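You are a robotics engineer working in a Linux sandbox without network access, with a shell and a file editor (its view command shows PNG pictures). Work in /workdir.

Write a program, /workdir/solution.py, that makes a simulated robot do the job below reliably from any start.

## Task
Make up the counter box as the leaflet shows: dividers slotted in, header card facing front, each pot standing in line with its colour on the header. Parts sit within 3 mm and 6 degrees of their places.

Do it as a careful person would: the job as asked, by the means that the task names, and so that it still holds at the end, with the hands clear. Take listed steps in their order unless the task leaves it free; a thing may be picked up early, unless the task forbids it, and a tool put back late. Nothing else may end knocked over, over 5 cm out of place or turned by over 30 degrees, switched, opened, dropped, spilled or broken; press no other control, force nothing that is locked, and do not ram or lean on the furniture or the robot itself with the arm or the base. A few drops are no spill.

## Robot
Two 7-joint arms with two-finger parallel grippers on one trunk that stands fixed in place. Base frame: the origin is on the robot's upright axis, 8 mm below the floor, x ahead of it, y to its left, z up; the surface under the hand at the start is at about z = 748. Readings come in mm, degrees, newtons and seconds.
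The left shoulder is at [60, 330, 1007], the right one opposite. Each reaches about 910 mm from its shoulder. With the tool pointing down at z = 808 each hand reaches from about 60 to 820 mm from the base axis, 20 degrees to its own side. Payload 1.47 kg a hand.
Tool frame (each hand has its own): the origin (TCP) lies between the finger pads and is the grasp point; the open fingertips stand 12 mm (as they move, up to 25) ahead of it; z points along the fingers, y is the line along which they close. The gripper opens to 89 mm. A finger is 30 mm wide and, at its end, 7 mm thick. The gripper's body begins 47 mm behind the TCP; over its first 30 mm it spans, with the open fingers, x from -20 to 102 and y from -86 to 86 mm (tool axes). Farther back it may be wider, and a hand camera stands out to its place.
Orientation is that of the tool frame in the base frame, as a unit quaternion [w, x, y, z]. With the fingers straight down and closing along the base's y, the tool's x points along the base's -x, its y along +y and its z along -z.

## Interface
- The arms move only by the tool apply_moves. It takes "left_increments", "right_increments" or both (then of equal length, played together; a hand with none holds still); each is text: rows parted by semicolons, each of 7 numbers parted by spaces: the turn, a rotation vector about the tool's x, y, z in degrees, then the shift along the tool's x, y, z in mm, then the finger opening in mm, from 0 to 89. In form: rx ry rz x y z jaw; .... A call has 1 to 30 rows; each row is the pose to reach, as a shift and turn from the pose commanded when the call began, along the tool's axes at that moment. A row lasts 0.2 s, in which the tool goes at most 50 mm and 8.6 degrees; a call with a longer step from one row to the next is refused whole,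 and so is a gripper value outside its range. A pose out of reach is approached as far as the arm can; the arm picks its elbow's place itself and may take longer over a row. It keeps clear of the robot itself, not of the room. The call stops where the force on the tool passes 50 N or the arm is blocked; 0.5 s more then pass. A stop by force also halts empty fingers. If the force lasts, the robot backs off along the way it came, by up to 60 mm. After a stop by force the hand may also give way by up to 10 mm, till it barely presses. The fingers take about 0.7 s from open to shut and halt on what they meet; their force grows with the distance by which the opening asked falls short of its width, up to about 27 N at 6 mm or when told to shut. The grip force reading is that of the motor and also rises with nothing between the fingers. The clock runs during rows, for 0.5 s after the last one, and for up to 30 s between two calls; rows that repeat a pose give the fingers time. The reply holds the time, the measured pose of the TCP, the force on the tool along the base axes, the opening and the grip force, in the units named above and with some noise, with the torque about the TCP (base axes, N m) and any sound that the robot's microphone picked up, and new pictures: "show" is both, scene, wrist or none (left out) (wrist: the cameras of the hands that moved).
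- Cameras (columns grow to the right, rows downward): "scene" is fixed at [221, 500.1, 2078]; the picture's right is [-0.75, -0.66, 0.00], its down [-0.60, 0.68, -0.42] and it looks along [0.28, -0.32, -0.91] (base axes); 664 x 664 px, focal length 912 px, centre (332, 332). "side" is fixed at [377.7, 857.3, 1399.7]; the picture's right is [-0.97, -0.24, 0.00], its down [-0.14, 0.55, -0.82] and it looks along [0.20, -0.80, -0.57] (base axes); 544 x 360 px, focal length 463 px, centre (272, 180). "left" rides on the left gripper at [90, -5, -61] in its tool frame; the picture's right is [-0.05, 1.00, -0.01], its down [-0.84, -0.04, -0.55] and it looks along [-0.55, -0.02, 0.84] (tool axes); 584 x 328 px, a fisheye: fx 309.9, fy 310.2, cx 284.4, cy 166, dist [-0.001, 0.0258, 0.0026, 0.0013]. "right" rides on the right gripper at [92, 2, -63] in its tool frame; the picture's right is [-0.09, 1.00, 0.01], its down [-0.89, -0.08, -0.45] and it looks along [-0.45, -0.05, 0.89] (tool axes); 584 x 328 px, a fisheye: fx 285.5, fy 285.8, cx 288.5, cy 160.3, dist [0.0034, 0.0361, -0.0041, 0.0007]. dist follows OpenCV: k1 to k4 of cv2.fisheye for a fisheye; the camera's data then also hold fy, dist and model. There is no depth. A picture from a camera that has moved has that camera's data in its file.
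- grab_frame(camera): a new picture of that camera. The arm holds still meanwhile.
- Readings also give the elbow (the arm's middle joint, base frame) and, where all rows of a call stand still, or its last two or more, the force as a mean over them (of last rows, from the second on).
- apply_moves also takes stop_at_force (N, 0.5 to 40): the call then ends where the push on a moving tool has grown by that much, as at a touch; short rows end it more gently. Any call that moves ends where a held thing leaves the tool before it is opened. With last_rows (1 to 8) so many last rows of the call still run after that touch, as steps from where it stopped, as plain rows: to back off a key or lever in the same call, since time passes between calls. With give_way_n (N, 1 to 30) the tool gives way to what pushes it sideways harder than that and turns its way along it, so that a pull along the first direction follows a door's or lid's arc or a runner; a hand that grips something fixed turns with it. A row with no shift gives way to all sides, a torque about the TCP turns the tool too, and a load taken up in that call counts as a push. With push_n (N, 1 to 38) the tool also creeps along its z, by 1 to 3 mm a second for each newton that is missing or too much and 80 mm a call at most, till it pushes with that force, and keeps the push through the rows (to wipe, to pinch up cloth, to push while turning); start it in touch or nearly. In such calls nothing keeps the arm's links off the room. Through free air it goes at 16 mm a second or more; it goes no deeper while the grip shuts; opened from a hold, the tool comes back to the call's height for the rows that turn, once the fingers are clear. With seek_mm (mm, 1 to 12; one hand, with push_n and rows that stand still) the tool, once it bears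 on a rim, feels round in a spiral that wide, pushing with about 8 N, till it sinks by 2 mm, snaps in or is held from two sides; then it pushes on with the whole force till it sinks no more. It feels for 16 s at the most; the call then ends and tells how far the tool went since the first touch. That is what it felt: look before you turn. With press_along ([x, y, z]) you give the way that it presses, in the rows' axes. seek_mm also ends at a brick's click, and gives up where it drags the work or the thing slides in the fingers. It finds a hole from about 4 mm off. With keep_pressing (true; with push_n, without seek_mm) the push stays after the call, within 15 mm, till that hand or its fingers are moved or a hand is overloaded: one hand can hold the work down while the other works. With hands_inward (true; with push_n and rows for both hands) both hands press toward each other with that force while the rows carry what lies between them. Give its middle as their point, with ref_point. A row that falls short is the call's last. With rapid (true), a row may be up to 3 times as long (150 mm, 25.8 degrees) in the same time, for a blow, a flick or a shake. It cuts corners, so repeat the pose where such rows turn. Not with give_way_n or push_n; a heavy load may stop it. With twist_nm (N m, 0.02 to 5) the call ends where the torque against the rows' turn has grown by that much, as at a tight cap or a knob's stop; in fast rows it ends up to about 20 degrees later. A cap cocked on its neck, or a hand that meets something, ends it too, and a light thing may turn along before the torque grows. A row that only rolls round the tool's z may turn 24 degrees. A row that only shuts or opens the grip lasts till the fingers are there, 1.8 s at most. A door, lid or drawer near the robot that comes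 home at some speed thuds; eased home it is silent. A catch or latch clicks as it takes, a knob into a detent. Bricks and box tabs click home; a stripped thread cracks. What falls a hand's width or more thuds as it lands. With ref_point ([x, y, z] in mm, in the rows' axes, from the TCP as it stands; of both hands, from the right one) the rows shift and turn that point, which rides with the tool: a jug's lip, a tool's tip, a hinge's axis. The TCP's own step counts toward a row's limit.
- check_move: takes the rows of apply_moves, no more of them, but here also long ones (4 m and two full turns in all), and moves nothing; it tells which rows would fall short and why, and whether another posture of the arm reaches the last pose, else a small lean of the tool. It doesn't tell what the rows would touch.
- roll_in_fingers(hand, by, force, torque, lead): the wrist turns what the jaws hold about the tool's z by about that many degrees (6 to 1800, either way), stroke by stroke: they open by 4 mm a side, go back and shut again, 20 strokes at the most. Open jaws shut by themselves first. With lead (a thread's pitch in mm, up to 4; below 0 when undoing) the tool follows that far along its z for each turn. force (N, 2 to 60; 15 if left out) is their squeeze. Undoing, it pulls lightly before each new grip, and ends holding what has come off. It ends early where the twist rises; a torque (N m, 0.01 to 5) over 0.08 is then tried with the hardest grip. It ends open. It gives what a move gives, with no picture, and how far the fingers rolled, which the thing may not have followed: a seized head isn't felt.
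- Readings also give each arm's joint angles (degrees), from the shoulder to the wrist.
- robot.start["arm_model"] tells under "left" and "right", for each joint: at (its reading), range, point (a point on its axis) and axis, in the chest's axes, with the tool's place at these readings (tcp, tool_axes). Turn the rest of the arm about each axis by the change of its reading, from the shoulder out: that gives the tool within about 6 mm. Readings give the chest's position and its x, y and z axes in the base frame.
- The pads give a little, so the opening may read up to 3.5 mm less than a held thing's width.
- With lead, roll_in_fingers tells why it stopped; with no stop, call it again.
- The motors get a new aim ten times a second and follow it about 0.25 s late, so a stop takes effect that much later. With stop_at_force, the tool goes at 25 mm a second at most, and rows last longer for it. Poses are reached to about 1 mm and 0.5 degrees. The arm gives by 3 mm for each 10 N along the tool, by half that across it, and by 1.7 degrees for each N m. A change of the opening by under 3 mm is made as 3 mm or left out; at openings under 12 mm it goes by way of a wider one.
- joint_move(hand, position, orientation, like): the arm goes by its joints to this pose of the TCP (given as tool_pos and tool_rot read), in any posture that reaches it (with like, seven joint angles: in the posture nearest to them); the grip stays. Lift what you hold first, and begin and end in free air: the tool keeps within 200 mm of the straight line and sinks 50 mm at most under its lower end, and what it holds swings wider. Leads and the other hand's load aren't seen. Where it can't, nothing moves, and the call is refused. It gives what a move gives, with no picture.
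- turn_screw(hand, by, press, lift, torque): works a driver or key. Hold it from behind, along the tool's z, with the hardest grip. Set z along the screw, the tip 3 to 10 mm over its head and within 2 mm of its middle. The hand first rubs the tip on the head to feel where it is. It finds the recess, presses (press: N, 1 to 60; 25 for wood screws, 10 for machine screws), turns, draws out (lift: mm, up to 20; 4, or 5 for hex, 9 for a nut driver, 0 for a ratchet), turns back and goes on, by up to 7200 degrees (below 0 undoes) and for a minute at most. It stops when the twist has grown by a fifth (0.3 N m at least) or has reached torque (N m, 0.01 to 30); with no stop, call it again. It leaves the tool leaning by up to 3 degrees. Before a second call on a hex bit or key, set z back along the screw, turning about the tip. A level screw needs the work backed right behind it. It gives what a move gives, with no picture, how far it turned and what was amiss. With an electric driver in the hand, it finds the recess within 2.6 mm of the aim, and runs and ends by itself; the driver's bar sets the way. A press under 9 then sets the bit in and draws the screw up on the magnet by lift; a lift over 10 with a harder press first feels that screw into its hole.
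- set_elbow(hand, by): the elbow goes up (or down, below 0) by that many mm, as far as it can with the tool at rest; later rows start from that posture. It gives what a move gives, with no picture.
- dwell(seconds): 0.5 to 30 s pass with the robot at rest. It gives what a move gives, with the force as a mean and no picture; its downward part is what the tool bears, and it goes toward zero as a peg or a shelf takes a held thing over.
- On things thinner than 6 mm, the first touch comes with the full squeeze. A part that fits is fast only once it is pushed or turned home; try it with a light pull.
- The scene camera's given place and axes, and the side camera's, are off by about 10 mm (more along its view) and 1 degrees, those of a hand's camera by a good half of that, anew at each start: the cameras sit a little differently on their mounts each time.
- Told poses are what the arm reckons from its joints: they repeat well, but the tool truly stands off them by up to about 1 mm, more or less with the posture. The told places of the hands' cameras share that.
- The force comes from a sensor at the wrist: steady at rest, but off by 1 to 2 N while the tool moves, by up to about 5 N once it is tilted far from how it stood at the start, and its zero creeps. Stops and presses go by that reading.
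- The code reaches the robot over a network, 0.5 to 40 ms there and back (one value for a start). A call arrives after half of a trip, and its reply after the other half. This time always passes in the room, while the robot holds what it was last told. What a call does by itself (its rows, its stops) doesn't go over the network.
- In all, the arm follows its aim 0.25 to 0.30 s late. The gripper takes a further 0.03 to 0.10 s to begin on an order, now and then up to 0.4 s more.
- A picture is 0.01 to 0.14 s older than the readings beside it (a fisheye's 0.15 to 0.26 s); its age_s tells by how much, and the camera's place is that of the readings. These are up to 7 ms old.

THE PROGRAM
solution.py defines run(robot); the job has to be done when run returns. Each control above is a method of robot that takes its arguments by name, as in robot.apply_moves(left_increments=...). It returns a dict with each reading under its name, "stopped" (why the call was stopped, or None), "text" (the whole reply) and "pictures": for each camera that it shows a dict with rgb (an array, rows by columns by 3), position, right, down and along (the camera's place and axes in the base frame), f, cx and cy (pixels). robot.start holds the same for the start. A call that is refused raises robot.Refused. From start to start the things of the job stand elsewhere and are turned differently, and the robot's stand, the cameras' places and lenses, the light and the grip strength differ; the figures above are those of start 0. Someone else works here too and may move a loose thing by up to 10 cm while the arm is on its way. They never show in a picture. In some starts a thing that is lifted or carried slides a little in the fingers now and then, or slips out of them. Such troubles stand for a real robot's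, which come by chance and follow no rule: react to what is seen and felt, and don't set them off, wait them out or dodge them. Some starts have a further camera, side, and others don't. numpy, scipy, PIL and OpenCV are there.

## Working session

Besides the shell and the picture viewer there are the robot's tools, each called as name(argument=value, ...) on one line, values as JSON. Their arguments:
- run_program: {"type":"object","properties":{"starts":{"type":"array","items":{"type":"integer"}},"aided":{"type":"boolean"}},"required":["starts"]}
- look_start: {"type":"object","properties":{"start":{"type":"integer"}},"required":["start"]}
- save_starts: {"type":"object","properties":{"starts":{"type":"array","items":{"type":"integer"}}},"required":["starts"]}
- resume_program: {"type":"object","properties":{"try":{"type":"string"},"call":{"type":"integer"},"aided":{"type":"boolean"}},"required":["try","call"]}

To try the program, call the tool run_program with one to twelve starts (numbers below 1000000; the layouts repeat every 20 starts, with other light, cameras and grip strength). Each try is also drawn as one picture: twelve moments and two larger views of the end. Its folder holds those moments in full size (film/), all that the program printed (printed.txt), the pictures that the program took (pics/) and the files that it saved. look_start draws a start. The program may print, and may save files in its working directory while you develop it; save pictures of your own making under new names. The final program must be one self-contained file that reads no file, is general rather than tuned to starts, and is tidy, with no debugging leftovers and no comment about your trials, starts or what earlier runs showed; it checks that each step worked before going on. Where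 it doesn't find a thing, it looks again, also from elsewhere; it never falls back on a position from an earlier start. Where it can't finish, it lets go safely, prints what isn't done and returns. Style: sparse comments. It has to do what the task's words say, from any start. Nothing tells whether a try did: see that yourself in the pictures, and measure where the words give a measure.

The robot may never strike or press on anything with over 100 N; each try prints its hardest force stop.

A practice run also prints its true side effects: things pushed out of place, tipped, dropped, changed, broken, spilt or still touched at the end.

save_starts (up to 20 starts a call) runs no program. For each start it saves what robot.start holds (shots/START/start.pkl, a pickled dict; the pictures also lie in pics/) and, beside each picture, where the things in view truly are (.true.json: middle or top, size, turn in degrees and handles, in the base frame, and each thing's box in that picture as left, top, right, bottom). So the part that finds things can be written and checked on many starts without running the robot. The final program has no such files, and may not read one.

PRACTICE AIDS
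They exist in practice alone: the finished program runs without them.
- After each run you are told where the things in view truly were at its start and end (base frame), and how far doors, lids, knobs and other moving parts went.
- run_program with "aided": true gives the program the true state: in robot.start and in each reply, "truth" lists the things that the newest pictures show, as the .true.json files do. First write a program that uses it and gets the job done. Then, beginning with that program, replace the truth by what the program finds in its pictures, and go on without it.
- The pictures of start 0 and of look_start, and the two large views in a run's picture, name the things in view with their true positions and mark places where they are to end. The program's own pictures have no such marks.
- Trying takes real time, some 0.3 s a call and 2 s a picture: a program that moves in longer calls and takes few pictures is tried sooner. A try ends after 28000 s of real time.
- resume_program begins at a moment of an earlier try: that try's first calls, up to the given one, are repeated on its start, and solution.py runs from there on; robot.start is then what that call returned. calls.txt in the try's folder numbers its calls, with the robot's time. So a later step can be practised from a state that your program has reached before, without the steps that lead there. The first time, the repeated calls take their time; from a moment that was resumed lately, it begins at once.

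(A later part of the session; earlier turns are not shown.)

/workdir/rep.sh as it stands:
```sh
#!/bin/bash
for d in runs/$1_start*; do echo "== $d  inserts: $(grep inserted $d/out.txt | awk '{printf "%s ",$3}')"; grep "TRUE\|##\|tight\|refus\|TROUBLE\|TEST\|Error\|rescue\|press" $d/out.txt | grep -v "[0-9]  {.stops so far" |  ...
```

run_program(starts=[300,301,302,303,304,305,306,307,308,309], aided=true)

```text
start 300: the program ran to its end; ended at 682 s after 493 calls; force stops 0; side effects: none; picture: runs/035_start300/film.png
truly, at the start (base frame, mm): long divider middle [744.0, 78.0, 773.0], turned 95.0 degrees; short divider middle [727.0, -124.0, 773.0], turned -180.0 degrees; short divider middle [727.0, -160.0, 773.0], turned -180.0 degrees; short divider middle [727.0, -196.0, 773.0], turned -180.0 degrees; short divider middle [727.0, -232.0, 773.0], turned 180.0 degrees; header card middle [815.0, 257.0, 817.0], turned -106.0 degrees; red bolt pot middle [672.0, 351.0, 777.0], turned -114.0 degrees; red bolt pot middle [629.0, -125.0, 777.0], turned -72.0 degrees; gold bolt pot middle [464.0, -139.0, 777.0], turned -39.0 degrees; gold bolt pot middle [503.0, 254.0, 777.0], turned 1.0 degrees; green bolt pot middle [587.0, 354.0, 777.0], turned 60.0 degrees; green bolt pot middle [679.0, 426.0, 777.0], turned 136.0 degrees; blue bolt pot middle [623.0, -215.0, 777.0], turned 116.0 degrees; blue bolt pot middle [651.0, 275.0, 777.0], turned 168.0 degrees; purple bolt pot middle [731.0, 248.0, 777.0], turned -164.0 degrees; purple bolt pot middle [550.0, -220.0, 777.0], turned -108.0 degrees
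truly, at the end (base frame, mm): long divider middle [612.0, 84.0, 774.0], turned 86.0 degrees; short divider middle [618.0, 164.0, 774.0], turned 176.0 degrees; short divider middle [614.0, 111.0, 774.0], turned 176.0 degrees; short divider middle [610.0, 58.0, 774.0], turned 176.0 degrees; short divider middle [607.0, 5.0, 774.0], turned 176.0 degrees; header card middle [673.0, 80.0, 818.0], turned -94.0 degrees; red bolt pot middle [647.0, 189.0, 784.0], turned -54.0 degrees; red bolt pot middle [593.0, 193.0, 784.0], turned -116.0 degrees; gold bolt pot middle [589.0, 139.0, 784.0], turned -38.0 degrees; gold bolt pot middle [643.0, 136.0, 784.0], turned 3.0 degrees; green bolt pot middle [586.0, 87.0, 784.0], turned 15.0 degrees; green bolt pot middle [640.0, 83.0, 784.0], turned 75.0 degrees; blue bolt pot middle [635.0, 30.0, 784.0], turned 116.0 degrees; blue bolt pot middle [583.0, 34.0, 784.0], turned 168.0 degrees; purple bolt pot middle [632.0, -23.0, 784.0], turned 91.0 degrees; purple bolt pot middle [579.0, -21.0, 784.0], turned 105.0 degrees
END ok GOOD long 0.6 short 0.4 head 1.1 pot 1.7 pots 10

start 301: the program ran to its end; ended at 583 s after 432 calls; force stops 0; side effects: none; picture: runs/035_start301/film.png
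truly, at the start (base frame, mm): long divider middle [748.0, 15.0, 764.0], turned 91.0 degrees; short divider middle [736.0, -184.0, 764.0], turned -170.0 degrees; short divider middle [742.0, -219.0, 764.0], turned -170.0 degrees; short divider middle [748.0, -255.0, 764.0], turned -170.0 degrees; short divider middle [755.0, -290.0, 764.0], turned -170.0 degrees; header card middle [822.0, 204.0, 808.0], turned -94.0 degrees; red bolt pot middle [673.0, 315.0, 768.0], turned -84.0 degrees; red bolt pot middle [645.0, -209.0, 768.0], turned -58.0 degrees; gold bolt pot middle [466.0, -109.0, 768.0], turned -26.0 degrees; gold bolt pot middle [603.0, 310.0, 768.0], turned 32.0 degrees; green bolt pot middle [460.0, 97.0, 768.0], turned 8.0 degrees; green bolt pot middle [741.0, 281.0, 768.0], turned -42.0 degrees; blue bolt pot middle [654.0, -304.0, 768.0], turned 103.0 degrees; blue bolt pot middle [558.0, 238.0, 768.0], turned 180.0 degrees; purple bolt pot middle [731.0, 205.0, 768.0], turned -174.0 degrees; purple bolt pot middle [542.0, -271.0, 768.0], turned -163.0 degrees
truly, at the end (base frame, mm): long divider middle [625.0, 4.0, 765.0], turned 88.0 degrees; short divider middle [627.0, 83.0, 765.0], turned 178.0 degrees; short divider middle [625.0, 30.0, 765.0], turned 178.0 degrees; short divider middle [624.0, -23.0, 765.0], turned 178.0 degrees; short divider middle [622.0, -76.0, 765.0], turned 178.0 degrees; header card middle [685.0, 1.0, 809.0], turned -92.0 degrees; red bolt pot middle [603.0, 111.0, 775.0], turned -129.0 degrees; red bolt pot middle [655.0, 108.0, 775.0], turned 2.0 degrees; gold bolt pot middle [654.0, 57.0, 775.0], turned -26.0 degrees; gold bolt pot middle [601.0, 58.0, 775.0], turned 31.0 degrees; green bolt pot middle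 [651.0, 2.0, 775.0], turned 67.0 degrees; green bolt pot middle [599.0, 5.0, 775.0], turned -132.0 degrees; blue bolt pot middle [650.0, -50.0, 775.0], turned 103.0 degrees; blue bolt pot middle [596.0, -48.0, 775.0], turned 150.0 degrees; purple bolt pot middle [595.0, -101.0, 775.0], turned 111.0 degrees; purple bolt pot middle [648.0, -103.0, 775.0], turned -103.0 degrees
END ok GOOD long 0.7 short 0.3 head 1.0 pot 1.9 pots 10

start 302: the program ran to its end; ended at 644 s after 472 calls; force stops 0; side effects: none; picture: runs/035_start302/film.png
truly, at the start (base frame, mm): long divider middle [806.0, 73.0, 772.0], turned 89.0 degrees; short divider middle [762.0, -208.0, 772.0], turned -176.0 degrees; short divider middle [764.0, -244.0, 772.0], turned -176.0 degrees; short divider middle [767.0, -280.0, 772.0], turned -176.0 degrees; short divider middle [770.0, -316.0, 772.0], turned -176.0 degrees; header card middle [916.0, 147.0, 816.0], turned -118.0 degrees; red bolt pot middle [666.0, 276.0, 776.0], turned -100.0 degrees; red bolt pot middle [655.0, -193.0, 776.0], turned -42.0 degrees; gold bolt pot middle [499.0, -145.0, 776.0], turned -91.0 degrees; gold bolt pot middle [513.0, 296.0, 776.0], turned 36.0 degrees; green bolt pot middle [494.0, 163.0, 776.0], turned 27.0 degrees; green bolt pot middle [731.0, 341.0, 776.0], turned -66.0 degrees; blue bolt pot middle [552.0, -187.0, 776.0], turned 99.0 degrees; blue bolt pot middle [598.0, 240.0, 776.0], turned 155.0 degrees; purple bolt pot middle [745.0, 211.0, 776.0], turned -60.0 degrees; purple bolt pot middle [467.0, -224.0, 776.0], turned -86.0 degrees
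truly, at the end (base frame, mm): long divider middle [644.0, 9.0, 773.0], turned 89.0 degrees; short divider middle [645.0, 89.0, 773.0], turned 179.0 degrees; short divider middle [645.0, 36.0, 773.0], turned 179.0 degrees; short divider middle [644.0, -17.0, 773.0], turned 179.0 degrees; short divider middle [643.0, -70.0, 773.0], turned 179.0 degrees; header card middle [916.0, 147.0, 816.0], turned -118.0 degrees; red bolt pot middle [511.0, 161.0, 766.0], turned -31.0 degrees; red bolt pot middle [673.0, 115.0, 783.0], turned 16.0 degrees; gold bolt pot middle [672.0, 61.0, 783.0], turned -31.0 degrees; gold bolt pot middle [618.0, 64.0, 783.0], turned 6.0 degrees; green bolt pot middle [672.0, 9.0, 783.0], turned 27.0 degrees; green bolt pot middle [762.0, 325.0, 766.0], turned -69.0 degrees; blue bolt pot middle [671.0, -44.0, 783.0], turned 159.0 degrees; blue bolt pot middle [618.0, -43.0, 783.0], turned 109.0 degrees; purple bolt pot middle [616.0, -96.0, 783.0], turned -105.0 degrees; purple bolt pot middle [671.0, -96.0, 783.0], turned -115.0 degrees
END ok BAD long 0.6 short 0.4 head 252.9/2deg pot 329.2/89deg pots 10

start 303: the program ran to its end; ended at 582 s after 432 calls; force stops 0; side effects: none; picture: runs/035_start303/film.png
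truly, at the start (base frame, mm): long divider middle [754.0, -6.0, 770.0], turned 79.0 degrees; short divider middle [735.0, -224.0, 770.0], turned -175.0 degrees; short divider middle [737.0, -259.0, 770.0], turned -175.0 degrees; short divider middle [740.0, -295.0, 770.0], turned -175.0 degrees; short divider middle [743.0, -331.0, 770.0], turned -175.0 degrees; header card middle [839.0, 210.0, 813.0], turned -99.0 degrees; red bolt pot middle [689.0, 271.0, 774.0], turned -88.0 degrees; red bolt pot middle [636.0, -206.0, 774.0], turned -42.0 degrees; gold bolt pot middle [511.0, -91.0, 774.0], turned -30.0 degrees; gold bolt pot middle [520.0, 258.0, 774.0], turned 4.0 degrees; green bolt pot middle [586.0, 233.0, 774.0], turned 38.0 degrees; green bolt pot middle [758.0, 299.0, 774.0], turned 102.0 degrees; blue bolt pot middle [633.0, -315.0, 774.0], turned 147.0 degrees; blue bolt pot middle [678.0, 202.0, 774.0], turned 166.0 degrees; purple bolt pot middle [750.0, 218.0, 774.0], turned 132.0 degrees; purple bolt pot middle [518.0, -190.0, 774.0], turned -91.0 degrees
truly, at the end (base frame, mm): long divider middle [638.0, -8.0, 771.0], turned 86.0 degrees; short divider middle [643.0, 71.0, 771.0], turned 176.0 degrees; short divider middle [640.0, 18.0, 771.0], turned 176.0 degrees; short divider middle [636.0, -34.0, 771.0], turned 176.0 degrees; short divider middle [632.0, -87.0, 771.0], turned 176.0 degrees; header card middle [698.0, -12.0, 814.0], turned -94.0 degrees; red bolt pot middle [620.0, 101.0, 781.0], turned -133.0 degrees; red bolt pot middle [672.0, 95.0, 781.0], turned 18.0 degrees; gold bolt pot middle [667.0, 43.0, 781.0], turned -16.0 degrees; gold bolt pot middle [616.0, 47.0, 781.0], turned -56.0 degrees; green bolt pot middle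 [664.0, -10.0, 781.0], turned -22.0 degrees; green bolt pot middle [611.0, -6.0, 781.0], turned 57.0 degrees; blue bolt pot middle [660.0, -63.0, 781.0], turned 148.0 degrees; blue bolt pot middle [608.0, -60.0, 781.0], turned 167.0 degrees; purple bolt pot middle [604.0, -111.0, 781.0], turned 56.0 degrees; purple bolt pot middle [657.0, -116.0, 781.0], turned -31.0 degrees
END ok GOOD long 0.2 short 0.6 head 0.7 pot 1.9 pots 10

start 304: the program ran to its end; ended at 592 s after 437 calls; force stops 0; side effects: none; picture: runs/035_start304/film.png
truly, at the start (base frame, mm): long divider middle [737.0, -149.0, 762.0], turned 75.0 degrees; short divider middle [742.0, -341.0, 762.0], turned 166.0 degrees; short divider middle [733.0, -375.0, 762.0], turned 166.0 degrees; short divider middle [724.0, -410.0, 762.0], turned 166.0 degrees; short divider middle [715.0, -445.0, 762.0], turned 166.0 degrees; header card middle [860.0, 37.0, 806.0], turned -70.0 degrees; red bolt pot middle [663.0, 178.0, 766.0], turned -92.0 degrees; red bolt pot middle [631.0, -318.0, 766.0], turned -76.0 degrees; gold bolt pot middle [425.0, -259.0, 766.0], turned -33.0 degrees; gold bolt pot middle [592.0, 200.0, 766.0], turned 47.0 degrees; green bolt pot middle [464.0, 73.0, 766.0], turned 135.0 degrees; green bolt pot middle [738.0, 197.0, 766.0], turned 88.0 degrees; blue bolt pot middle [622.0, -385.0, 766.0], turned 134.0 degrees; blue bolt pot middle [578.0, 120.0, 766.0], turned 139.0 degrees; purple bolt pot middle [752.0, 62.0, 766.0], turned -167.0 degrees; purple bolt pot middle [516.0, -384.0, 766.0], turned -113.0 degrees
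truly, at the end (base frame, mm): long divider middle [616.0, -101.0, 763.0], turned 87.0 degrees; short divider middle [620.0, -22.0, 763.0], turned 177.0 degrees; short divider middle [617.0, -75.0, 763.0], turned 177.0 degrees; short divider middle [614.0, -128.0, 763.0], turned 177.0 degrees; short divider middle [611.0, -180.0, 763.0], turned 177.0 degrees; header card middle [676.0, -105.0, 806.0], turned -93.0 degrees; red bolt pot middle [595.0, 7.0, 773.0], turned -137.0 degrees; red bolt pot middle [647.0, 3.0, 773.0], turned -46.0 degrees; gold bolt pot middle [645.0, -50.0, 773.0], turned 27.0 degrees; gold bolt pot middle [591.0, -47.0, 773.0], turned 2.0 degrees; green bolt pot middle [642.0, -101.0, 773.0], turned 134.0 degrees; green bolt pot middle [589.0, -100.0, 773.0], turned 43.0 degrees; blue bolt pot middle [639.0, -156.0, 773.0], turned -166.0 degrees; blue bolt pot middle [587.0, -153.0, 773.0], turned 140.0 degrees; purple bolt pot middle [584.0, -206.0, 773.0], turned -152.0 degrees; purple bolt pot middle [635.0, -209.0, 773.0], turned -143.0 degrees
END ok GOOD long 0.6 short 0.6 head 0.8 pot 1.8 pots 10

start 305: the program ran to its end; ended at 856 s after 594 calls; force stops 0; side effects: none; picture: runs/035_start305/film.png
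truly, at the start (base frame, mm): long divider middle [717.0, 37.0, 772.0], turned 109.0 degrees; short divider middle [753.0, -156.0, 772.0], turned 175.0 degrees; short divider middle [750.0, -192.0, 772.0], turned 175.0 degrees; short divider middle [747.0, -228.0, 772.0], turned 175.0 degrees; short divider middle [744.0, -263.0, 772.0], turned 175.0 degrees; header card middle [742.0, 229.0, 815.0], turned -77.0 degrees; red bolt pot middle [594.0, 327.0, 776.0], turned -99.0 degrees; red bolt pot middle [618.0, -179.0, 776.0], turned 117.0 degrees; gold bolt pot middle [419.0, -79.0, 776.0], turned -3.0 degrees; gold bolt pot middle [413.0, 260.0, 776.0], turned 2.0 degrees; green bolt pot middle [451.0, 98.0, 776.0], turned 84.0 degrees; green bolt pot middle [662.0, 303.0, 776.0], turned 121.0 degrees; blue bolt pot middle [635.0, -242.0, 776.0], turned 130.0 degrees; blue bolt pot middle [558.0, 265.0, 776.0], turned -170.0 degrees; purple bolt pot middle [667.0, 247.0, 776.0], turned -163.0 degrees; purple bolt pot middle [520.0, -200.0, 776.0], turned -126.0 degrees
truly, at the end (base frame, mm): long divider middle [585.0, 24.0, 773.0], turned 94.0 degrees; short divider middle [580.0, 103.0, 773.0], turned -176.0 degrees; short divider middle [584.0, 50.0, 773.0], turned -176.0 degrees; short divider middle [587.0, -2.0, 773.0], turned -176.0 degrees; short divider middle [590.0, -56.0, 773.0], turned -176.0 degrees; header card middle [645.0, 28.0, 816.0], turned -86.0 degrees; red bolt pot middle [552.0, 128.0, 783.0], turned -144.0 degrees; red bolt pot middle [605.0, 132.0, 783.0], turned -153.0 degrees; gold bolt pot middle [608.0, 79.0, 783.0], turned 56.0 degrees; gold bolt pot middle [556.0, 75.0, 783.0], turned 2.0 degrees; green bolt pot middle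 [612.0, 26.0, 783.0], turned 54.0 degrees; green bolt pot middle [559.0, 23.0, 783.0], turned 62.0 degrees; blue bolt pot middle [616.0, -28.0, 783.0], turned -170.0 degrees; blue bolt pot middle [563.0, -31.0, 783.0], turned 160.0 degrees; purple bolt pot middle [567.0, -84.0, 783.0], turned 152.0 degrees; purple bolt pot middle [619.0, -80.0, 783.0], turned -82.0 degrees
END ok GOOD long 0.4 short 0.7 head 0.7/1deg pot 1.6 pots 10

start 306: the program ran to its end; ended at 589 s after 452 calls; force stops 0; side effects: none; picture: runs/035_start306/film.png
truly, at the start (base frame, mm): long divider middle [725.0, -172.0, 769.0], turned 77.0 degrees; short divider middle [708.0, -391.0, 769.0], turned 172.0 degrees; short divider middle [704.0, -427.0, 769.0], turned 172.0 degrees; short divider middle [699.0, -463.0, 769.0], turned 172.0 degrees; short divider middle [694.0, -498.0, 769.0], turned 172.0 degrees; header card middle [842.0, 19.0, 812.0], turned -66.0 degrees; red bolt pot middle [662.0, 143.0, 773.0], turned -98.0 degrees; red bolt pot middle [600.0, -381.0, 773.0], turned -43.0 degrees; gold bolt pot middle [514.0, -368.0, 773.0], turned -6.0 degrees; gold bolt pot middle [438.0, 72.0, 773.0], turned 39.0 degrees; green bolt pot middle [516.0, 49.0, 773.0], turned 83.0 degrees; green bolt pot middle [726.0, 137.0, 773.0], turned 72.0 degrees; blue bolt pot middle [587.0, -444.0, 773.0], turned 120.0 degrees; blue bolt pot middle [568.0, 67.0, 773.0], turned -168.0 degrees; purple bolt pot middle [622.0, 56.0, 773.0], turned 72.0 degrees; purple bolt pot middle [509.0, -444.0, 773.0], turned -127.0 degrees
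truly, at the end (base frame, mm): long divider middle [593.0, -161.0, 770.0], turned 85.0 degrees; short divider middle [599.0, -81.0, 770.0], turned 175.0 degrees; short divider middle [595.0, -134.0, 770.0], turned 175.0 degrees; short divider middle [590.0, -187.0, 770.0], turned 175.0 degrees; short divider middle [587.0, -239.0, 770.0], turned 175.0 degrees; header card middle [653.0, -166.0, 813.0], turned -95.0 degrees; red bolt pot middle [576.0, -52.0, 780.0], turned -173.0 degrees; red bolt pot middle [629.0, -58.0, 780.0], turned 17.0 degrees; gold bolt pot middle [572.0, -106.0, 780.0], turned -6.0 degrees; gold bolt pot middle [624.0, -109.0, 780.0], turned 39.0 degrees; green bolt pot middle [620.0, -163.0, 780.0], turned 142.0 degrees; green bolt pot middle [566.0, -159.0, 780.0], turned 87.0 degrees; blue bolt pot middle [562.0, -212.0, 780.0], turned 75.0 degrees; blue bolt pot middle [615.0, -215.0, 780.0], turned -168.0 degrees; purple bolt pot middle [610.0, -268.0, 780.0], turned 15.0 degrees; purple bolt pot middle [558.0, -265.0, 780.0], turned -82.0 degrees
END ok GOOD long 0.8 short 0.8 head 1.3 pot 2.1 pots 10

start 307: the program ran to its end; ended at 560 s after 422 calls; force stops 0; side effects: none; picture: runs/035_start307/film.png
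truly, at the start (base frame, mm): long divider middle [749.0, -18.0, 767.0], turned 76.0 degrees; short divider middle [777.0, -198.0, 767.0], turned 163.0 degrees; short divider middle [767.0, -233.0, 767.0], turned 163.0 degrees; short divider middle [756.0, -267.0, 767.0], turned 163.0 degrees; short divider middle [746.0, -302.0, 767.0], turned 163.0 degrees; header card middle [827.0, 233.0, 810.0], turned -94.0 degrees; red bolt pot middle [620.0, 273.0, 771.0], turned -79.0 degrees; red bolt pot middle [648.0, -188.0, 771.0], turned -47.0 degrees; gold bolt pot middle [540.0, -183.0, 771.0], turned -60.0 degrees; gold bolt pot middle [421.0, 226.0, 771.0], turned 49.0 degrees; green bolt pot middle [476.0, 105.0, 771.0], turned -174.0 degrees; green bolt pot middle [606.0, 349.0, 771.0], turned 103.0 degrees; blue bolt pot middle [657.0, -281.0, 771.0], turned 142.0 degrees; blue bolt pot middle [615.0, 208.0, 771.0], turned 160.0 degrees; purple bolt pot middle [702.0, 232.0, 771.0], turned -139.0 degrees; purple bolt pot middle [600.0, -311.0, 771.0], turned -133.0 degrees
truly, at the end (base frame, mm): long divider middle [607.0, 2.0, 768.0], turned 95.0 degrees; short divider middle [599.0, 81.0, 768.0], turned -175.0 degrees; short divider middle [604.0, 28.0, 768.0], turned -174.0 degrees; short divider middle [609.0, -25.0, 768.0], turned -175.0 degrees; short divider middle [614.0, -78.0, 768.0], turned -175.0 degrees; header card middle [667.0, 7.0, 811.0], turned -85.0 degrees; red bolt pot middle [570.0, 105.0, 778.0], turned -124.0 degrees; red bolt pot middle [624.0, 110.0, 778.0], turned 13.0 degrees; gold bolt pot middle [574.0, 52.0, 778.0], turned -60.0 degrees; gold bolt pot middle [627.0, 57.0, 778.0], turned 49.0 degrees; green bolt pot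 middle [634.0, 4.0, 778.0], turned -115.0 degrees; green bolt pot middle [581.0, 0.0, 778.0], turned 44.0 degrees; blue bolt pot middle [639.0, -49.0, 778.0], turned 141.0 degrees; blue bolt pot middle [586.0, -53.0, 778.0], turned 145.0 degrees; purple bolt pot middle [590.0, -107.0, 778.0], turned -124.0 degrees; purple bolt pot middle [643.0, -101.0, 778.0], turned 167.0 degrees
END ok GOOD long 0.7 short 0.4 head 0.9 pot 1.3 pots 10

start 308: the program ran to its end; ended at 571 s after 417 calls; force stops 0; side effects: none; picture: runs/035_start308/film.png
truly, at the start (base frame, mm): long divider middle [762.0, -84.0, 771.0], turned 84.0 degrees; short divider middle [742.0, -258.0, 771.0], turned 171.0 degrees; short divider middle [736.0, -294.0, 771.0], turned -8.0 degrees; short divider middle [731.0, -329.0, 771.0], turned 171.0 degrees; short divider middle [726.0, -365.0, 771.0], turned 171.0 degrees; header card middle [823.0, 199.0, 815.0], turned -99.0 degrees; red bolt pot middle [671.0, 258.0, 775.0], turned -95.0 degrees; red bolt pot middle [635.0, -235.0, 775.0], turned -55.0 degrees; gold bolt pot middle [484.0, -118.0, 775.0], turned -38.0 degrees; gold bolt pot middle [470.0, 182.0, 775.0], turned -12.0 degrees; green bolt pot middle [565.0, 200.0, 775.0], turned 83.0 degrees; green bolt pot middle [742.0, 240.0, 775.0], turned 96.0 degrees; blue bolt pot middle [606.0, -322.0, 775.0], turned 143.0 degrees; blue bolt pot middle [670.0, 177.0, 775.0], turned 169.0 degrees; purple bolt pot middle [747.0, 118.0, 775.0], turned -158.0 degrees; purple bolt pot middle [482.0, -295.0, 775.0], turned -95.0 degrees
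truly, at the end (base frame, mm): long divider middle [616.0, -29.0, 772.0], turned 85.0 degrees; short divider middle [623.0, 50.0, 772.0], turned 175.0 degrees; short divider middle [618.0, -3.0, 772.0], turned -5.0 degrees; short divider middle [613.0, -56.0, 772.0], turned 175.0 degrees; short divider middle [608.0, -109.0, 772.0], turned 175.0 degrees; header card middle [675.0, -35.0, 816.0], turned -95.0 degrees; red bolt pot middle [600.0, 79.0, 782.0], turned -139.0 degrees; red bolt pot middle [652.0, 74.0, 782.0], turned 5.0 degrees; gold bolt pot middle [648.0, 21.0, 782.0], turned -38.0 degrees; gold bolt pot middle [594.0, 26.0, 782.0], turned -12.0 degrees; green bolt pot middle [641.0, -31.0, 782.0], turned 112.0 degrees; green bolt pot middle [589.0, -26.0, 782.0], turned 6.0 degrees; blue bolt pot middle [637.0, -85.0, 782.0], turned 143.0 degrees; blue bolt pot middle [584.0, -79.0, 782.0], turned 169.0 degrees; purple bolt pot middle [580.0, -133.0, 782.0], turned -143.0 degrees; purple bolt pot middle [633.0, -138.0, 782.0], turned -35.0 degrees
END ok GOOD long 0.7 short 0.4 head 0.6/1deg pot 1.3 pots 10

start 309: the program ran to its end; ended at 955 s after 677 calls; force stops 0; side effects: none; picture: runs/035_start309/film.png
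truly, at the start (base frame, mm): long divider middle [748.0, 0.0, 772.0], turned 100.0 degrees; short divider middle [771.0, -226.0, 772.0], turned -179.0 degrees; short divider middle [772.0, -262.0, 772.0], turned -178.0 degrees; short divider middle [773.0, -298.0, 772.0], turned -178.0 degrees; short divider middle [775.0, -334.0, 772.0], turned -178.0 degrees; header card middle [784.0, 182.0, 816.0], turned -80.0 degrees; red bolt pot middle [622.0, 265.0, 776.0], turned -63.0 degrees; red bolt pot middle [679.0, -225.0, 776.0], turned -27.0 degrees; gold bolt pot middle [483.0, -234.0, 776.0], turned -30.0 degrees; gold bolt pot middle [488.0, 138.0, 776.0], turned -7.0 degrees; green bolt pot middle [491.0, 28.0, 776.0], turned 96.0 degrees; green bolt pot middle [713.0, 287.0, 776.0], turned 52.0 degrees; blue bolt pot middle [660.0, -359.0, 776.0], turned 170.0 degrees; blue bolt pot middle [589.0, 206.0, 776.0], turned -166.0 degrees; purple bolt pot middle [682.0, 213.0, 776.0], turned -150.0 degrees; purple bolt pot middle [466.0, -293.0, 776.0], turned -97.0 degrees
truly, at the end (base frame, mm): long divider middle [621.0, -34.0, 773.0], turned 93.0 degrees; short divider middle [616.0, 46.0, 773.0], turned -177.0 degrees; short divider middle [620.0, -7.0, 773.0], turned -177.0 degrees; short divider middle [623.0, -60.0, 773.0], turned -176.0 degrees; short divider middle [626.0, -113.0, 773.0], turned -177.0 degrees; header card middle [682.0, -31.0, 817.0], turned -87.0 degrees; red bolt pot middle [588.0, 71.0, 783.0], turned -108.0 degrees; red bolt pot middle [643.0, 74.0, 783.0], turned 31.0 degrees; gold bolt pot middle [592.0, 17.0, 783.0], turned -60.0 degrees; gold bolt pot middle [645.0, 21.0, 783.0], turned -98.0 degrees; green bolt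 pot middle [648.0, -33.0, 783.0], turned 157.0 degrees; green bolt pot middle [595.0, -37.0, 783.0], turned 52.0 degrees; blue bolt pot middle [651.0, -85.0, 783.0], turned 170.0 degrees; blue bolt pot middle [598.0, -89.0, 783.0], turned 179.0 degrees; purple bolt pot middle [601.0, -142.0, 783.0], turned -36.0 degrees; purple bolt pot middle [654.0, -138.0, 783.0], turned -37.0 degrees
END ok GOOD long 0.6 short 0.4 head 1.6 pot 1.9 pots 10
```

```bash
cd /workdir && ./rep.sh 035 2>&1 | tail -80; wc -l src/*; ls runs | tail -15
```

```text
rescue plan purple pot [ 517. -212.  766.] axis [-0.96 -0.26  0.05] left 2.9 slant 60 jaw 58 tips [ 8.  0. 26.] z [ 0
pic 81 rescue l call 407 t 554.1 [72, 51, -20, 73, -13, 50, -96]
## call 422 579.2  {'left hand out of reach, approached as far as the arm can': "row 1 (row 1: the arm wo
TRUE new purple [472. -55. 777.] yaw 60.0 tilt 0 [748.0, 806.0] in box [-130. -149.  -20.]
TRUE hold header card [ 0.4  0.4 -2.6] tilt 0
== runs/035_start301  inserts: 0.6 -0.1 0.7 -0.2 1.1 39.1 0.0 
== runs/035_start302  inserts: 0.3 -0.2 0.7 0.9 -0.9 
TRUE hold long divider [2.3 0.5 2.6] tilt 7
TRUE hold red [ 1.   0.3 -4.3] tilt 1
## call 316 428.8 row 6 (left hand): the held thing left the tool
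TROUBLE the red pot slipped out of the fingers
TRUE new red [595. 234. 766.] yaw -91.0 tilt 89 [741.0, 790.0] in box [-53. 224. -30.]
## call 369 498.5 row 5 (left hand): the held thing left the tool
TROUBLE the green pot slipped out of the fingers
TRUE new green [762. 325. 766.] yaw -69.0 tilt 89 [743.0, 788.0] in box [113. 318. -30.]
rescue plan red pot [597. 234. 765.] axis [-1.   -0.    0.05] right 4.3 slant 60 jaw 58 tips [ 8.  0. 26.] z [ 0.46  
pic 91 rescue r call 451 t 612.7 [60, 57, -13, 62, -14, 44, -116]
## call 457 623.5  {'right hand out of reach, approached as far as the arm can': 'row 9 (row 9: joint 7 a
TROUBLE the right arm was stopped on its way: right hand out of reach, approached as far as the arm can
## call 458 624.4  {'right hand out of reach, approached as far as the arm can': 'row 1 (row 1: joint 7 a
TROUBLE the right arm was stopped on its way: right hand out of reach, approached as far as the arm can
## call 459 625.2  {'right hand out of reach, approached as far as the arm can': 'row 1 (row 1: joint 7 a
TROUBLE the right arm was stopped on its way: right hand out of reach, approached as far as the arm can
## call 460 626.1  {'right hand out of reach, approached as far as the arm can': 'row 1 (row 1: joint 7 a
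TROUBLE the right arm was stopped on its way: right hand out of reach, approached as far as the arm can
## call 461 626.9  {'right hand out of reach, approached as far as the arm can': 'row 1 (row 1: joint 7 a
TROUBLE the right arm was stopped on its way: right hand out of reach, approached as far as the arm can
## call 462 627.8  {'right hand out of reach, approached as far as the arm can': 'row 1 (row 1: joint 7 a
TROUBLE the right arm was stopped on its way: right hand out of reach, approached as far as the arm can
## call 463 628.6  {'right hand out of reach, approached as far as the arm can': 'row 1 (row 1: joint 7 a
TROUBLE the right arm was stopped on its way: right hand out of reach, approached as far as the arm can
## call 464 629.5  {'right hand out of reach, approached as far as the arm can': 'row 1 (row 1: joint 7 a
TROUBLE the right arm was stopped on its way: right hand out of reach, approached as far as the arm can
== runs/035_start303  inserts: 0.5 0.7 -0.8 0.4 0.2 40.4 0.2 
TRUE hold short divider [ -1.8   0.3 -12.2] tilt 0
pressed -1.3 r t 240.4 F [-3.4, -0.5, 7.7] gap 0.0 slack 100 [19, 39, 5, 87, -4, 53, 29] 
TRUE hold blue [-1.1  0.3 -2.6] tilt 1
TRUE hold purple [-1.4 -0.1 -3. ] tilt 0
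TRUE hold blue [-0.7 -0.2 -6.5] tilt 0
TRUE hold green [ 0.3  0.2 -2.9] tilt 0
TRUE hold header card [-0.4  0.1 -9.3] tilt 0
== runs/035_start304  inserts: 0.1 0.9 0.7 -0.7 -1.0 0.1 
pressed -1.1 r t 243.6 F [-2.9, -1.2, 8.1] gap 0.0 slack 152 [9, 30, 5, 103, -3, 46, 20] 
TRUE hold green [ 0.8  0.9 -2.6] tilt 0
TRUE hold purple [-2.7  1.  -1.9] tilt 0
== runs/035_start305  inserts: 0.1 0.7 0.7 0.7 1.2 -0.1 
## call 128 186.8 row 5 (right hand): the held thing left the tool
TROUBLE the short divider slipped out of the fingers
TRUE new short divider [ 743. -161.  768.] yaw 174.0 tilt 90 [767.0, 770.0] in box [ 145. -196.  -29.]
rescue: card at [ 744. -161.  769.] 173 87
rescue plan right tips [30. -6. 19.] z [ 0.17  0.03 -0.99] (0, 50, 38.0)
TRUE hold short divider [-1.7 -0.8  1.4] tilt 63
## call 214 check_move None  {'left hand would fall short': 'row 15, 16, 17 (row 15: joint 2, 7 at its end (1 is at t
TRUE hold short divider [-1.7 -0.8  1.4] tilt 63
pressed -1.5 r t 446.4 F [-3.0, -1.4, 8.4] gap 0.0 slack 124 [24, 34, 3, 95, -2, 50, 25] 
TRUE hold blue [-2.2 -0.4 -1.4] tilt 0
## call 506 733.2 row 5 (left hand): the held thing left the tool
TROUBLE the header card slipped out of the fingers
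TRUE new header card [746. 231. 815.] yaw -76.0 tilt 3 [753.0, 878.0] in box [175. 195.  18.]
== runs/035_start306  inserts: 0.3 1.1 -0.5 -1.3 0.7 0.6 
TRUE hold purple [ 0.1 -0.5 -5.1] tilt 0
TRUE hold green [ 0.2 -0.3 -2.4] tilt 3
== runs/035_start307  inserts: 0.0 0.4 -0.0 -0.8 -0.7 0.0 
pressed -0.3 r t 128.8 F [-2.9, -1.0, 8.5] gap 0.0 slack 104 [15, 39, 14, 88, -11, 53, -61] 
pressed -0.2 r t 135.3 F [-2.4, -1.4, 7.9] gap 0.0 slack 57 [25, 49, 15, 71, -13, 60, -52] 
TRUE hold gold [-2.5  0.1 -1. ] tilt 0
TRUE hold red [ 1.1  0.2 -2.9] tilt 0
TRUE hold blue [-0.7 -0.2 -2.6] tilt 0
TRUE hold green [-3.6 -0.2 -4.6] tilt 0
== runs/035_start308  inserts: -0.5 0.2 1.0 1.5 -0.3 0.2 
== runs/035_start309  inserts: 0.2 0.7 0.3 0.6 0.3 0.3 
pressed 0.3 r t 242.7 F [0.0, 0.1, 0.4] gap 0.0 slack 114 [17, 35, 4, 92, -3, 52, 19] row 5 (right hand): 
## call 346 469.5 row 9 (left hand): the held thing left the tool
TROUBLE the purple pot slipped out of the fingers
TRUE new purple [641.  28. 830.] yaw -170.0 tilt 87 [807.0, 854.0] in box [23. 60. 34.]
rescue plan purple pot [641.  30. 832.] axis [ 0.15 -0.99  0.07] right 2.4 slant 60 jaw 58 tips [ 8.  0. 26.] z [-0.0
pic 93 rescue r call 451 t 644.9 [6, 41, 23, 80, 12, 54, 97]
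TRUE new purple [485.  58. 776.] yaw -80.0 tilt 0 [747.0, 805.0] in box [-131.  100.  -20.]
TROUBLE not all pots are in the box
TROUBLE the gold pot is not seen standing in its cell
      0 src/__pycache__
     97 src/p1_base.py
    219 src/p2_arm.py
    155 src/p2b_shapes.py
     98 src/p3_view.py
    303 src/p4_match.py
    426 src/p5_find.py
    242 src/p6_bench.py
    353 src/p7_plan.py
    392 src/p8_cards.py
    203 src/p9_pots.py
     83 src/pz_main.py
   2571 total
032_start172
033_start175
033_start176
034_start175
034_start176
035_start300
035_start301
035_start302
035_start303
035_start304
035_start305
035_start306
035_start307
035_start308
035_start309wc: src/__pycache__: Is a directory
```

```bash
cd /workdir && ls runs/035_start302; wc runs/035_start302/out.txt; cut -c1-220 runs/035_start302/out.txt | tail -150
```

```text
calls.txt
film
film.png
log.pkl
out.txt
pics
printed.txt
solution.py
  262  3612 18773 runs/035_start302/out.txt
      lock right (62, array([ 0.42, -0.27,  0.28]), array([-0.15, -0.08, -0.28]))
   lowered -0.4 r t 292.3 F [0.4, 0.2, 0.7] gap 37.2 slack 98 [23, 39, 0, 86, -10, 48, 60] stopped in row 7 (right hand): the force on the tool changed by as muc
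   pic 43 put r call 215 t 295.2 [24, 34, 0, 86, -10, 53, 60]
      lock right (75, array([ 0.56, -0.43, -0.32]), array([-0.14, -0.21, -0.29]))
      placed purple pot [0.81 0.81 0.  ]
  pot right blue pot [ 26.5 -53. ]
   pic 44 take r call 217 t 298.7 [12, 9, 5, 128, -7, 32, 24]
      hover [ 0.12 -0.97 -0.  ]
   pic 45 put r call 223 t 306.6 [10, 38, 17, 79, -5, 55, -32]
      in hand [-1.18 -0.56 -1.31]
      lock right (60, array([ 0.49, -0.58, -0.32]), array([-0.18,  0.32, -0.15]))
   lowered -0.4 r t 315.5 F [0.1, 0.2, 0.8] gap 37.2 slack 86 [10, 43, 16, 82, -7, 47, -32] stopped in row 7 (right hand): the force on the tool changed by as muc
   pic 46 put r call 233 t 318.2 [9, 38, 17, 83, -6, 51, -32]
      lock right (67, array([ 0.59, -0.43, -0.35]), array([-0.08,  0.09, -0.12]))
      placed blue pot [ 0.28 -0.04  0.  ]
  pot right gold pot [26.5 53. ]
   pic 47 take r call 235 t 322.8 [20, 1, 5, 140, -16, 25, 40]
      hover [-0.29 -1.23 -0.  ]
   pic 48 put r call 241 t 332.0 [19, 46, 18, 67, -8, 54, -24]
      in hand [ 0.05 -0.54 -1.08]
      lock right (52, array([ 0.37, -0.43,  0.56]), array([-0.18, -0.33, -0.13]))
   lowered 0.0 r t 340.8 F [0.4, 0.3, 0.7] gap 37.2 slack 56 [19, 51, 17, 71, -8, 46, -25] stopped in row 6 (right hand): the force on the tool changed by as muc
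   pic 49 put r call 251 t 343.7 [17, 45, 18, 73, -7, 49, -25]
      lock right (61, array([ 0.25, -0.45, -0.14]), array([-0.07,  0.07, -0.12]))
      placed gold pot [ 0.37 -1.02  0.  ]
  pot right red pot [ 26.5 106. ]
   pic 50 take r call 253 t 348.6 [18, 20, -4, 117, -10, 22, 24]
      hover [-0.09 -0.03 -0.  ]
   pic 51 put r call 259 t 356.1 [22, 49, 18, 64, -7, 49, -22]
   TRUE hold red bolt pot [ 1.   0.3 -4.3] tilt 1
      in hand [ 1.25  0.   -5.44]
      lock right (27, array([-0.23, -0.14,  0.38]), array([-0.18, -0.28, -0.06]))
   lowered -0.7 r t 364.7 F [0.4, 0.0, 0.8] gap 36.0 slack 50 [22, 53, 18, 68, -7, 41, -23] stopped in row 6 (right hand): the force on the tool changed by as muc
   pic 52 put r call 269 t 367.6 [20, 47, 19, 72, -6, 43, -23]
      lock right (28, array([-0.15, -0.15,  0.39]), array([-0.2 ,  0.09, -0.16]))
      placed red pot [-0.07 -0.08  0.  ]
  pot right gold pot [-26.5  53. ]
   pic 53 take r call 271 t 370.9 [58, 49, -1, 72, -16, 38, 39]
      hover [-0.56  0.84 -0.  ]
   pic 54 put r call 277 t 378.4 [49, 31, -12, 93, -15, 37, 52]
      in hand [-1.11 -0.61 -2.08]
      lock right (112, array([-0.41,  0.11,  0.  ]), array([ 0.17, -0.09, -0.01]))
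   lowered -2.0 r t 387.5 F [0.5, 0.3, 1.0] gap 36.8 slack 125 [49, 38, -12, 95, -16, 29, 54] stopped in row 8 (right hand): the force on the tool changed by as muc
   pic 55 put r call 287 t 390.2 [51, 31, -13, 98, -17, 32, 55]
      lock right (136, array([-0.1 , -0.31, -0.33]), array([-0.  ,  0.05, -0.1 ]))
      placed gold pot [-0.38  0.56  0.  ]
  pot right blue pot [-26.5 -53. ]
   pic 56 take r call 289 t 393.9 [40, 49, 9, 73, -13, 33, 10]
      hover [-0.63  0.57 -0.  ]
   pic 57 put r call 295 t 401.7 [40, 20, -11, 111, -19, 27, 46]
      in hand [ 0.27 -0.58 -1.95]
      lock right (114, array([ 0.4 , -0.48,  0.18]), array([-0.12, -0.16, -0.16]))
   lowered -1.9 r t 410.6 F [0.7, 0.0, 0.7] gap 36.8 slack 191 [41, 27, -12, 112, -20, 19, 50] stopped in row 7 (right hand): the force on the tool changed by as muc
   pic 58 put r call 305 t 413.6 [42, 20, -12, 116, -21, 24, 50]
      lock right (136, array([ 0.26, -0.59, -0.3 ]), array([-0.1 ,  0.13, -0.15]))
      placed blue pot [ 0.45 -0.53  0.  ]
  pot left red pot [-26.5 106. ]
   pic 59 take l call 311 t 422.6 [5, 25, 0, 106, -1, 38, 5]
      hover [ 0.59  1.08 -0.  ]
   ## call 316 apply_moves 428.8 stopped in row 6 (left hand): the held thing left the tool; the commanded pose is now the measured one {}
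TROUBLE the red pot slipped out of the fingers
   pic 60 views_round l call 320 t 433.7 [-23, 20, 32, 115, 61, 46, -116]
   TRUE new red bolt pot [595. 234. 766.] yaw -91.0 tilt 89 [741.0, 790.0] in box [-53. 224. -30.]
   pic 61 views_round l call 324 t 439.2 [13, 12, 19, 110, -19, 33, 28]
   pic 62 views_round l call 327 t 442.7 [71, 45, -23, 75, -39, 74, 111]
   pic 63 overview l call 331 t 446.8 [8, 12, 6, 115, -50, 10, 54]
   pic 64 overview l call 334 t 450.0 [-2, 1, 3, 122, -1, 19, 1]
   pic 65 overview l call 337 t 452.5 [12, -23, 0, 138, -6, 38, 12]
   pic 66 views_round r call 342 t 459.8 [73, 44, -22, 77, -44, 75, 115]
   pic 67 views_round r call 346 t 464.1 [3, 14, 28, 111, -30, 27, 35]
   pic 68 views_round r call 349 t 469.0 [-24, 26, 35, 109, 63, 46, -118]
   pic 69 overview r call 353 t 473.6 [73, 24, -54, 116, 59, 0, -34]
   pic 70 overview r call 356 t 477.0 [7, 0, -8, 127, 4, 11, -4]
   pic 71 overview r call 359 t 479.5 [11, -25, 0, 143, -6, 30, 11]
      rack header card 0.82 0.57
      match red 4 [(3825, 0.89), (4188, 0.95)] [676. 118. 788.] 15
      match red 4 [(-2244, -0.42), (2371, 0.9)] [595. 234. 765.] 87
  pot left green pot [-26.5   0. ]
   pic 72 take l call 364 t 492.0 [-1, 36, 0, 87, 0, 46, -2]
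      hover [ 0.11  0.07 -0.  ]
   ## call 369 apply_moves 498.5 stopped in row 5 (left hand): the held thing left the tool; the commanded pose is now the measured one {}
TROUBLE the green pot slipped out of the fingers
   pic 73 views_round l call 373 t 503.4 [-22, 20, 31, 114, 61, 46, -116]
   TRUE new green bolt pot [762. 325. 766.] yaw -69.0 tilt 89 [743.0, 788.0] in box [113. 318. -30.]
   pic 74 views_round l call 377 t 508.9 [10, 13, 22, 110, -20, 33, 28]
   pic 75 views_round l call 380 t 512.4 [72, 45, -24, 75, -38, 74, 111]
   pic 76 overview l call 384 t 516.7 [7, 12, 7, 115, -49, 10, 54]
   pic 77 overview l call 387 t 519.7 [-3, 1, 3, 123, -1, 19, 1]
   pic 78 overview l call 390 t 522.1 [12, -23, 0, 138, -6, 38, 12]
   pic 79 views_round r call 395 t 529.5 [73, 44, -22, 77, -44, 75, 115]
   pic 80 views_round r call 399 t 533.8 [2, 14, 29, 112, -30, 27, 35]
   pic 81 views_round r call 402 t 538.7 [-24, 26, 35, 109, 63, 46, -117]
   pic 82 overview r call 406 t 543.3 [73, 24, -54, 116, 59, 0, -34]
   pic 83 overview r call 409 t 546.7 [4, 0, -5, 127, 3, 11, -3]
   pic 84 overview r call 412 t 549.3 [11, -24, 0, 143, -6, 31, 11]
      rack header card 0.83 0.58
      match red 4 [(3844, 0.94), (4242, 0.96)] [677. 117. 789.] 16
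      match red 4 [(-2333, -0.43), (2352, 0.9)] [595. 234. 765.] 89
      match green 4 [(3905, 0.89), (4070, 0.93)] [673.   9. 784.] 4
      match green 4 [(-1964, -0.38), (1829, 0.82)] [763. 326. 765.] 86
  pot left purple pot [ -26.5 -106. ]
   pic 85 take l call 417 t 563.1 [12, 41, -2, 78, 0, 49, 9]
      hover [ 0.62  0.1  -0.  ]
   pic 86 put l call 423 t 571.2 [29, 42, 10, 72, -6, 56, -5]
      in hand [-0.38 -0.47 -1.15]
      lock left (50, array([-0.23, -0.05, -0.56]), array([ 0.02, -0.59, -0.09]))
   lowered 0.2 l t 579.9 F [-0.5, 0.7, 0.6] gap 37.2 slack 67 [30, 46, 10, 75, -7, 48, -5] stopped in row 6 (left hand): the force on the tool changed by as much
   pic 87 put l call 433 t 582.6 [29, 41, 10, 76, -6, 52, -5]
      lock left (73, array([ 0.11, -0.41, -0.67]), array([-0.05, -0.46, -0.14]))
      placed purple pot [-0.77 -0.03  0.  ]
   pic 88 views_round l call 437 t 588.2 [-38, 18, 21, 128, 66, 52, -136]
   pic 89 views_round l call 441 t 594.3 [36, 0, -26, 144, -11, 9, 14]
   pic 90 views_round l call 445 t 599.7 [55, 25, -16, 117, -57, 59, 134]
      match red 3 [(-1001, -0.24), (2015, 0.92)] [597. 234. 765.] 87
   rescue plan red pot [597. 234. 765.] axis [-1.   -0.    0.05] right 4.3 slant 60 jaw 58 tips [ 8.  0. 26.] z [ 0.46  0.02 -0.89] rest 0.8
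   pic 91 rescue r call 451 t 612.7 [60, 57, -13, 62, -14, 44, -116]
   ## call 457 apply_moves 623.5  {'right hand out of reach, approached as far as the arm can': 'row 9 (row 9: joint 7 at its end (1 is at the shoulder); short by 4.0 mm and 3.0 degrees)'}
TROUBLE the right arm was stopped on its way: right hand out of reach, approached as far as the arm can
   ## call 458 apply_moves 624.4  {'right hand out of reach, approached as far as the arm can': 'row 1 (row 1: joint 7 at its end (1 is at the shoulder); short by 10.0 mm and 6.0 degrees)'}
TROUBLE the right arm was stopped on its way: right hand out of reach, approached as far as the arm can
   ## call 459 apply_moves 625.2  {'right hand out of reach, approached as far as the arm can': 'row 1 (row 1: joint 7 at its end (1 is at the shoulder); short by 10.0 mm and 6.0 degrees)'}
TROUBLE the right arm was stopped on its way: right hand out of reach, approached as far as the arm can
   ## call 460 apply_moves 626.1  {'right hand out of reach, approached as far as the arm can': 'row 1 (row 1: joint 7 at its end (1 is at the shoulder); short by 10.0 mm and 6.0 degrees)'}
TROUBLE the right arm was stopped on its way: right hand out of reach, approached as far as the arm can
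   ## call 461 apply_moves 626.9  {'right hand out of reach, approached as far as the arm can': 'row 1 (row 1: joint 7 at its end (1 is at the shoulder); short by 9.0 mm and 6.0 degrees)'}
TROUBLE the right arm was stopped on its way: right hand out of reach, approached as far as the arm can
   ## call 462 apply_moves 627.8  {'right hand out of reach, approached as far as the arm can': 'row 1 (row 1: joint 7 at its end (1 is at the shoulder); short by 8.0 mm and 7.0 degrees)'}
TROUBLE the right arm was stopped on its way: right hand out of reach, approached as far as the arm can
   ## call 463 apply_moves 628.6  {'right hand out of reach, approached as far as the arm can': 'row 1 (row 1: joint 7 at its end (1 is at the shoulder); short by 8.0 mm and 7.0 degrees)'}
TROUBLE the right arm was stopped on its way: right hand out of reach, approached as far as the arm can
   ## call 464 apply_moves 629.5  {'right hand out of reach, approached as far as the arm can': 'row 1 (row 1: joint 7 at its end (1 is at the shoulder); short by 8.0 mm and 7.0 degrees)'}
TROUBLE the right arm was stopped on its way: right hand out of reach, approached as far as the arm can
Traceback (most recent call last):
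  File "/workdir/src/pz_main.py", line 72, in run
    self.persist(*steps[0][1:])
    ~~~~~~~~~~~~^^^^^^^^^^^^^^^
  File "/workdir/src/pz_main.py", line 38, in persist
    self.free_hands()
    ~~~~~~~~~~~~~~~^^
  File "/workdir/src/pz_main.py", line 31, in free_hands
    self.pots.rest(arm)
    ~~~~~~~~~~~~~~^^^^^
  File "/workdir/src/p9_pots.py", line 168, in rest
    self.bench.travel(arm, place.shifted(FREE_AIR * EZ) @ arm.hold.inv())
    ~~~~~~~~~~~~~~~~~^^^^^^^^^^^^^^^^^^^^^^^^^^^^^^^^^^^^^^^^^^^^^^^^^^^^
  File "/workdir/src/p6_bench.py", line 89, in travel
    raise mishap(f"the {arm.name} arm was stopped on its way: {stopped}")
exp.OutOfReach: the right arm was stopped on its way: right hand out of reach, approached as far as the arm can
Stopped: the right arm was stopped on its way: right hand out of reach, approached as far as the arm can. Not done: the pots, the header card, the last check of the pots.
END ok BAD long 0.6 short 0.4 head 252.9/2deg pot 329.2/89deg pots 10
```

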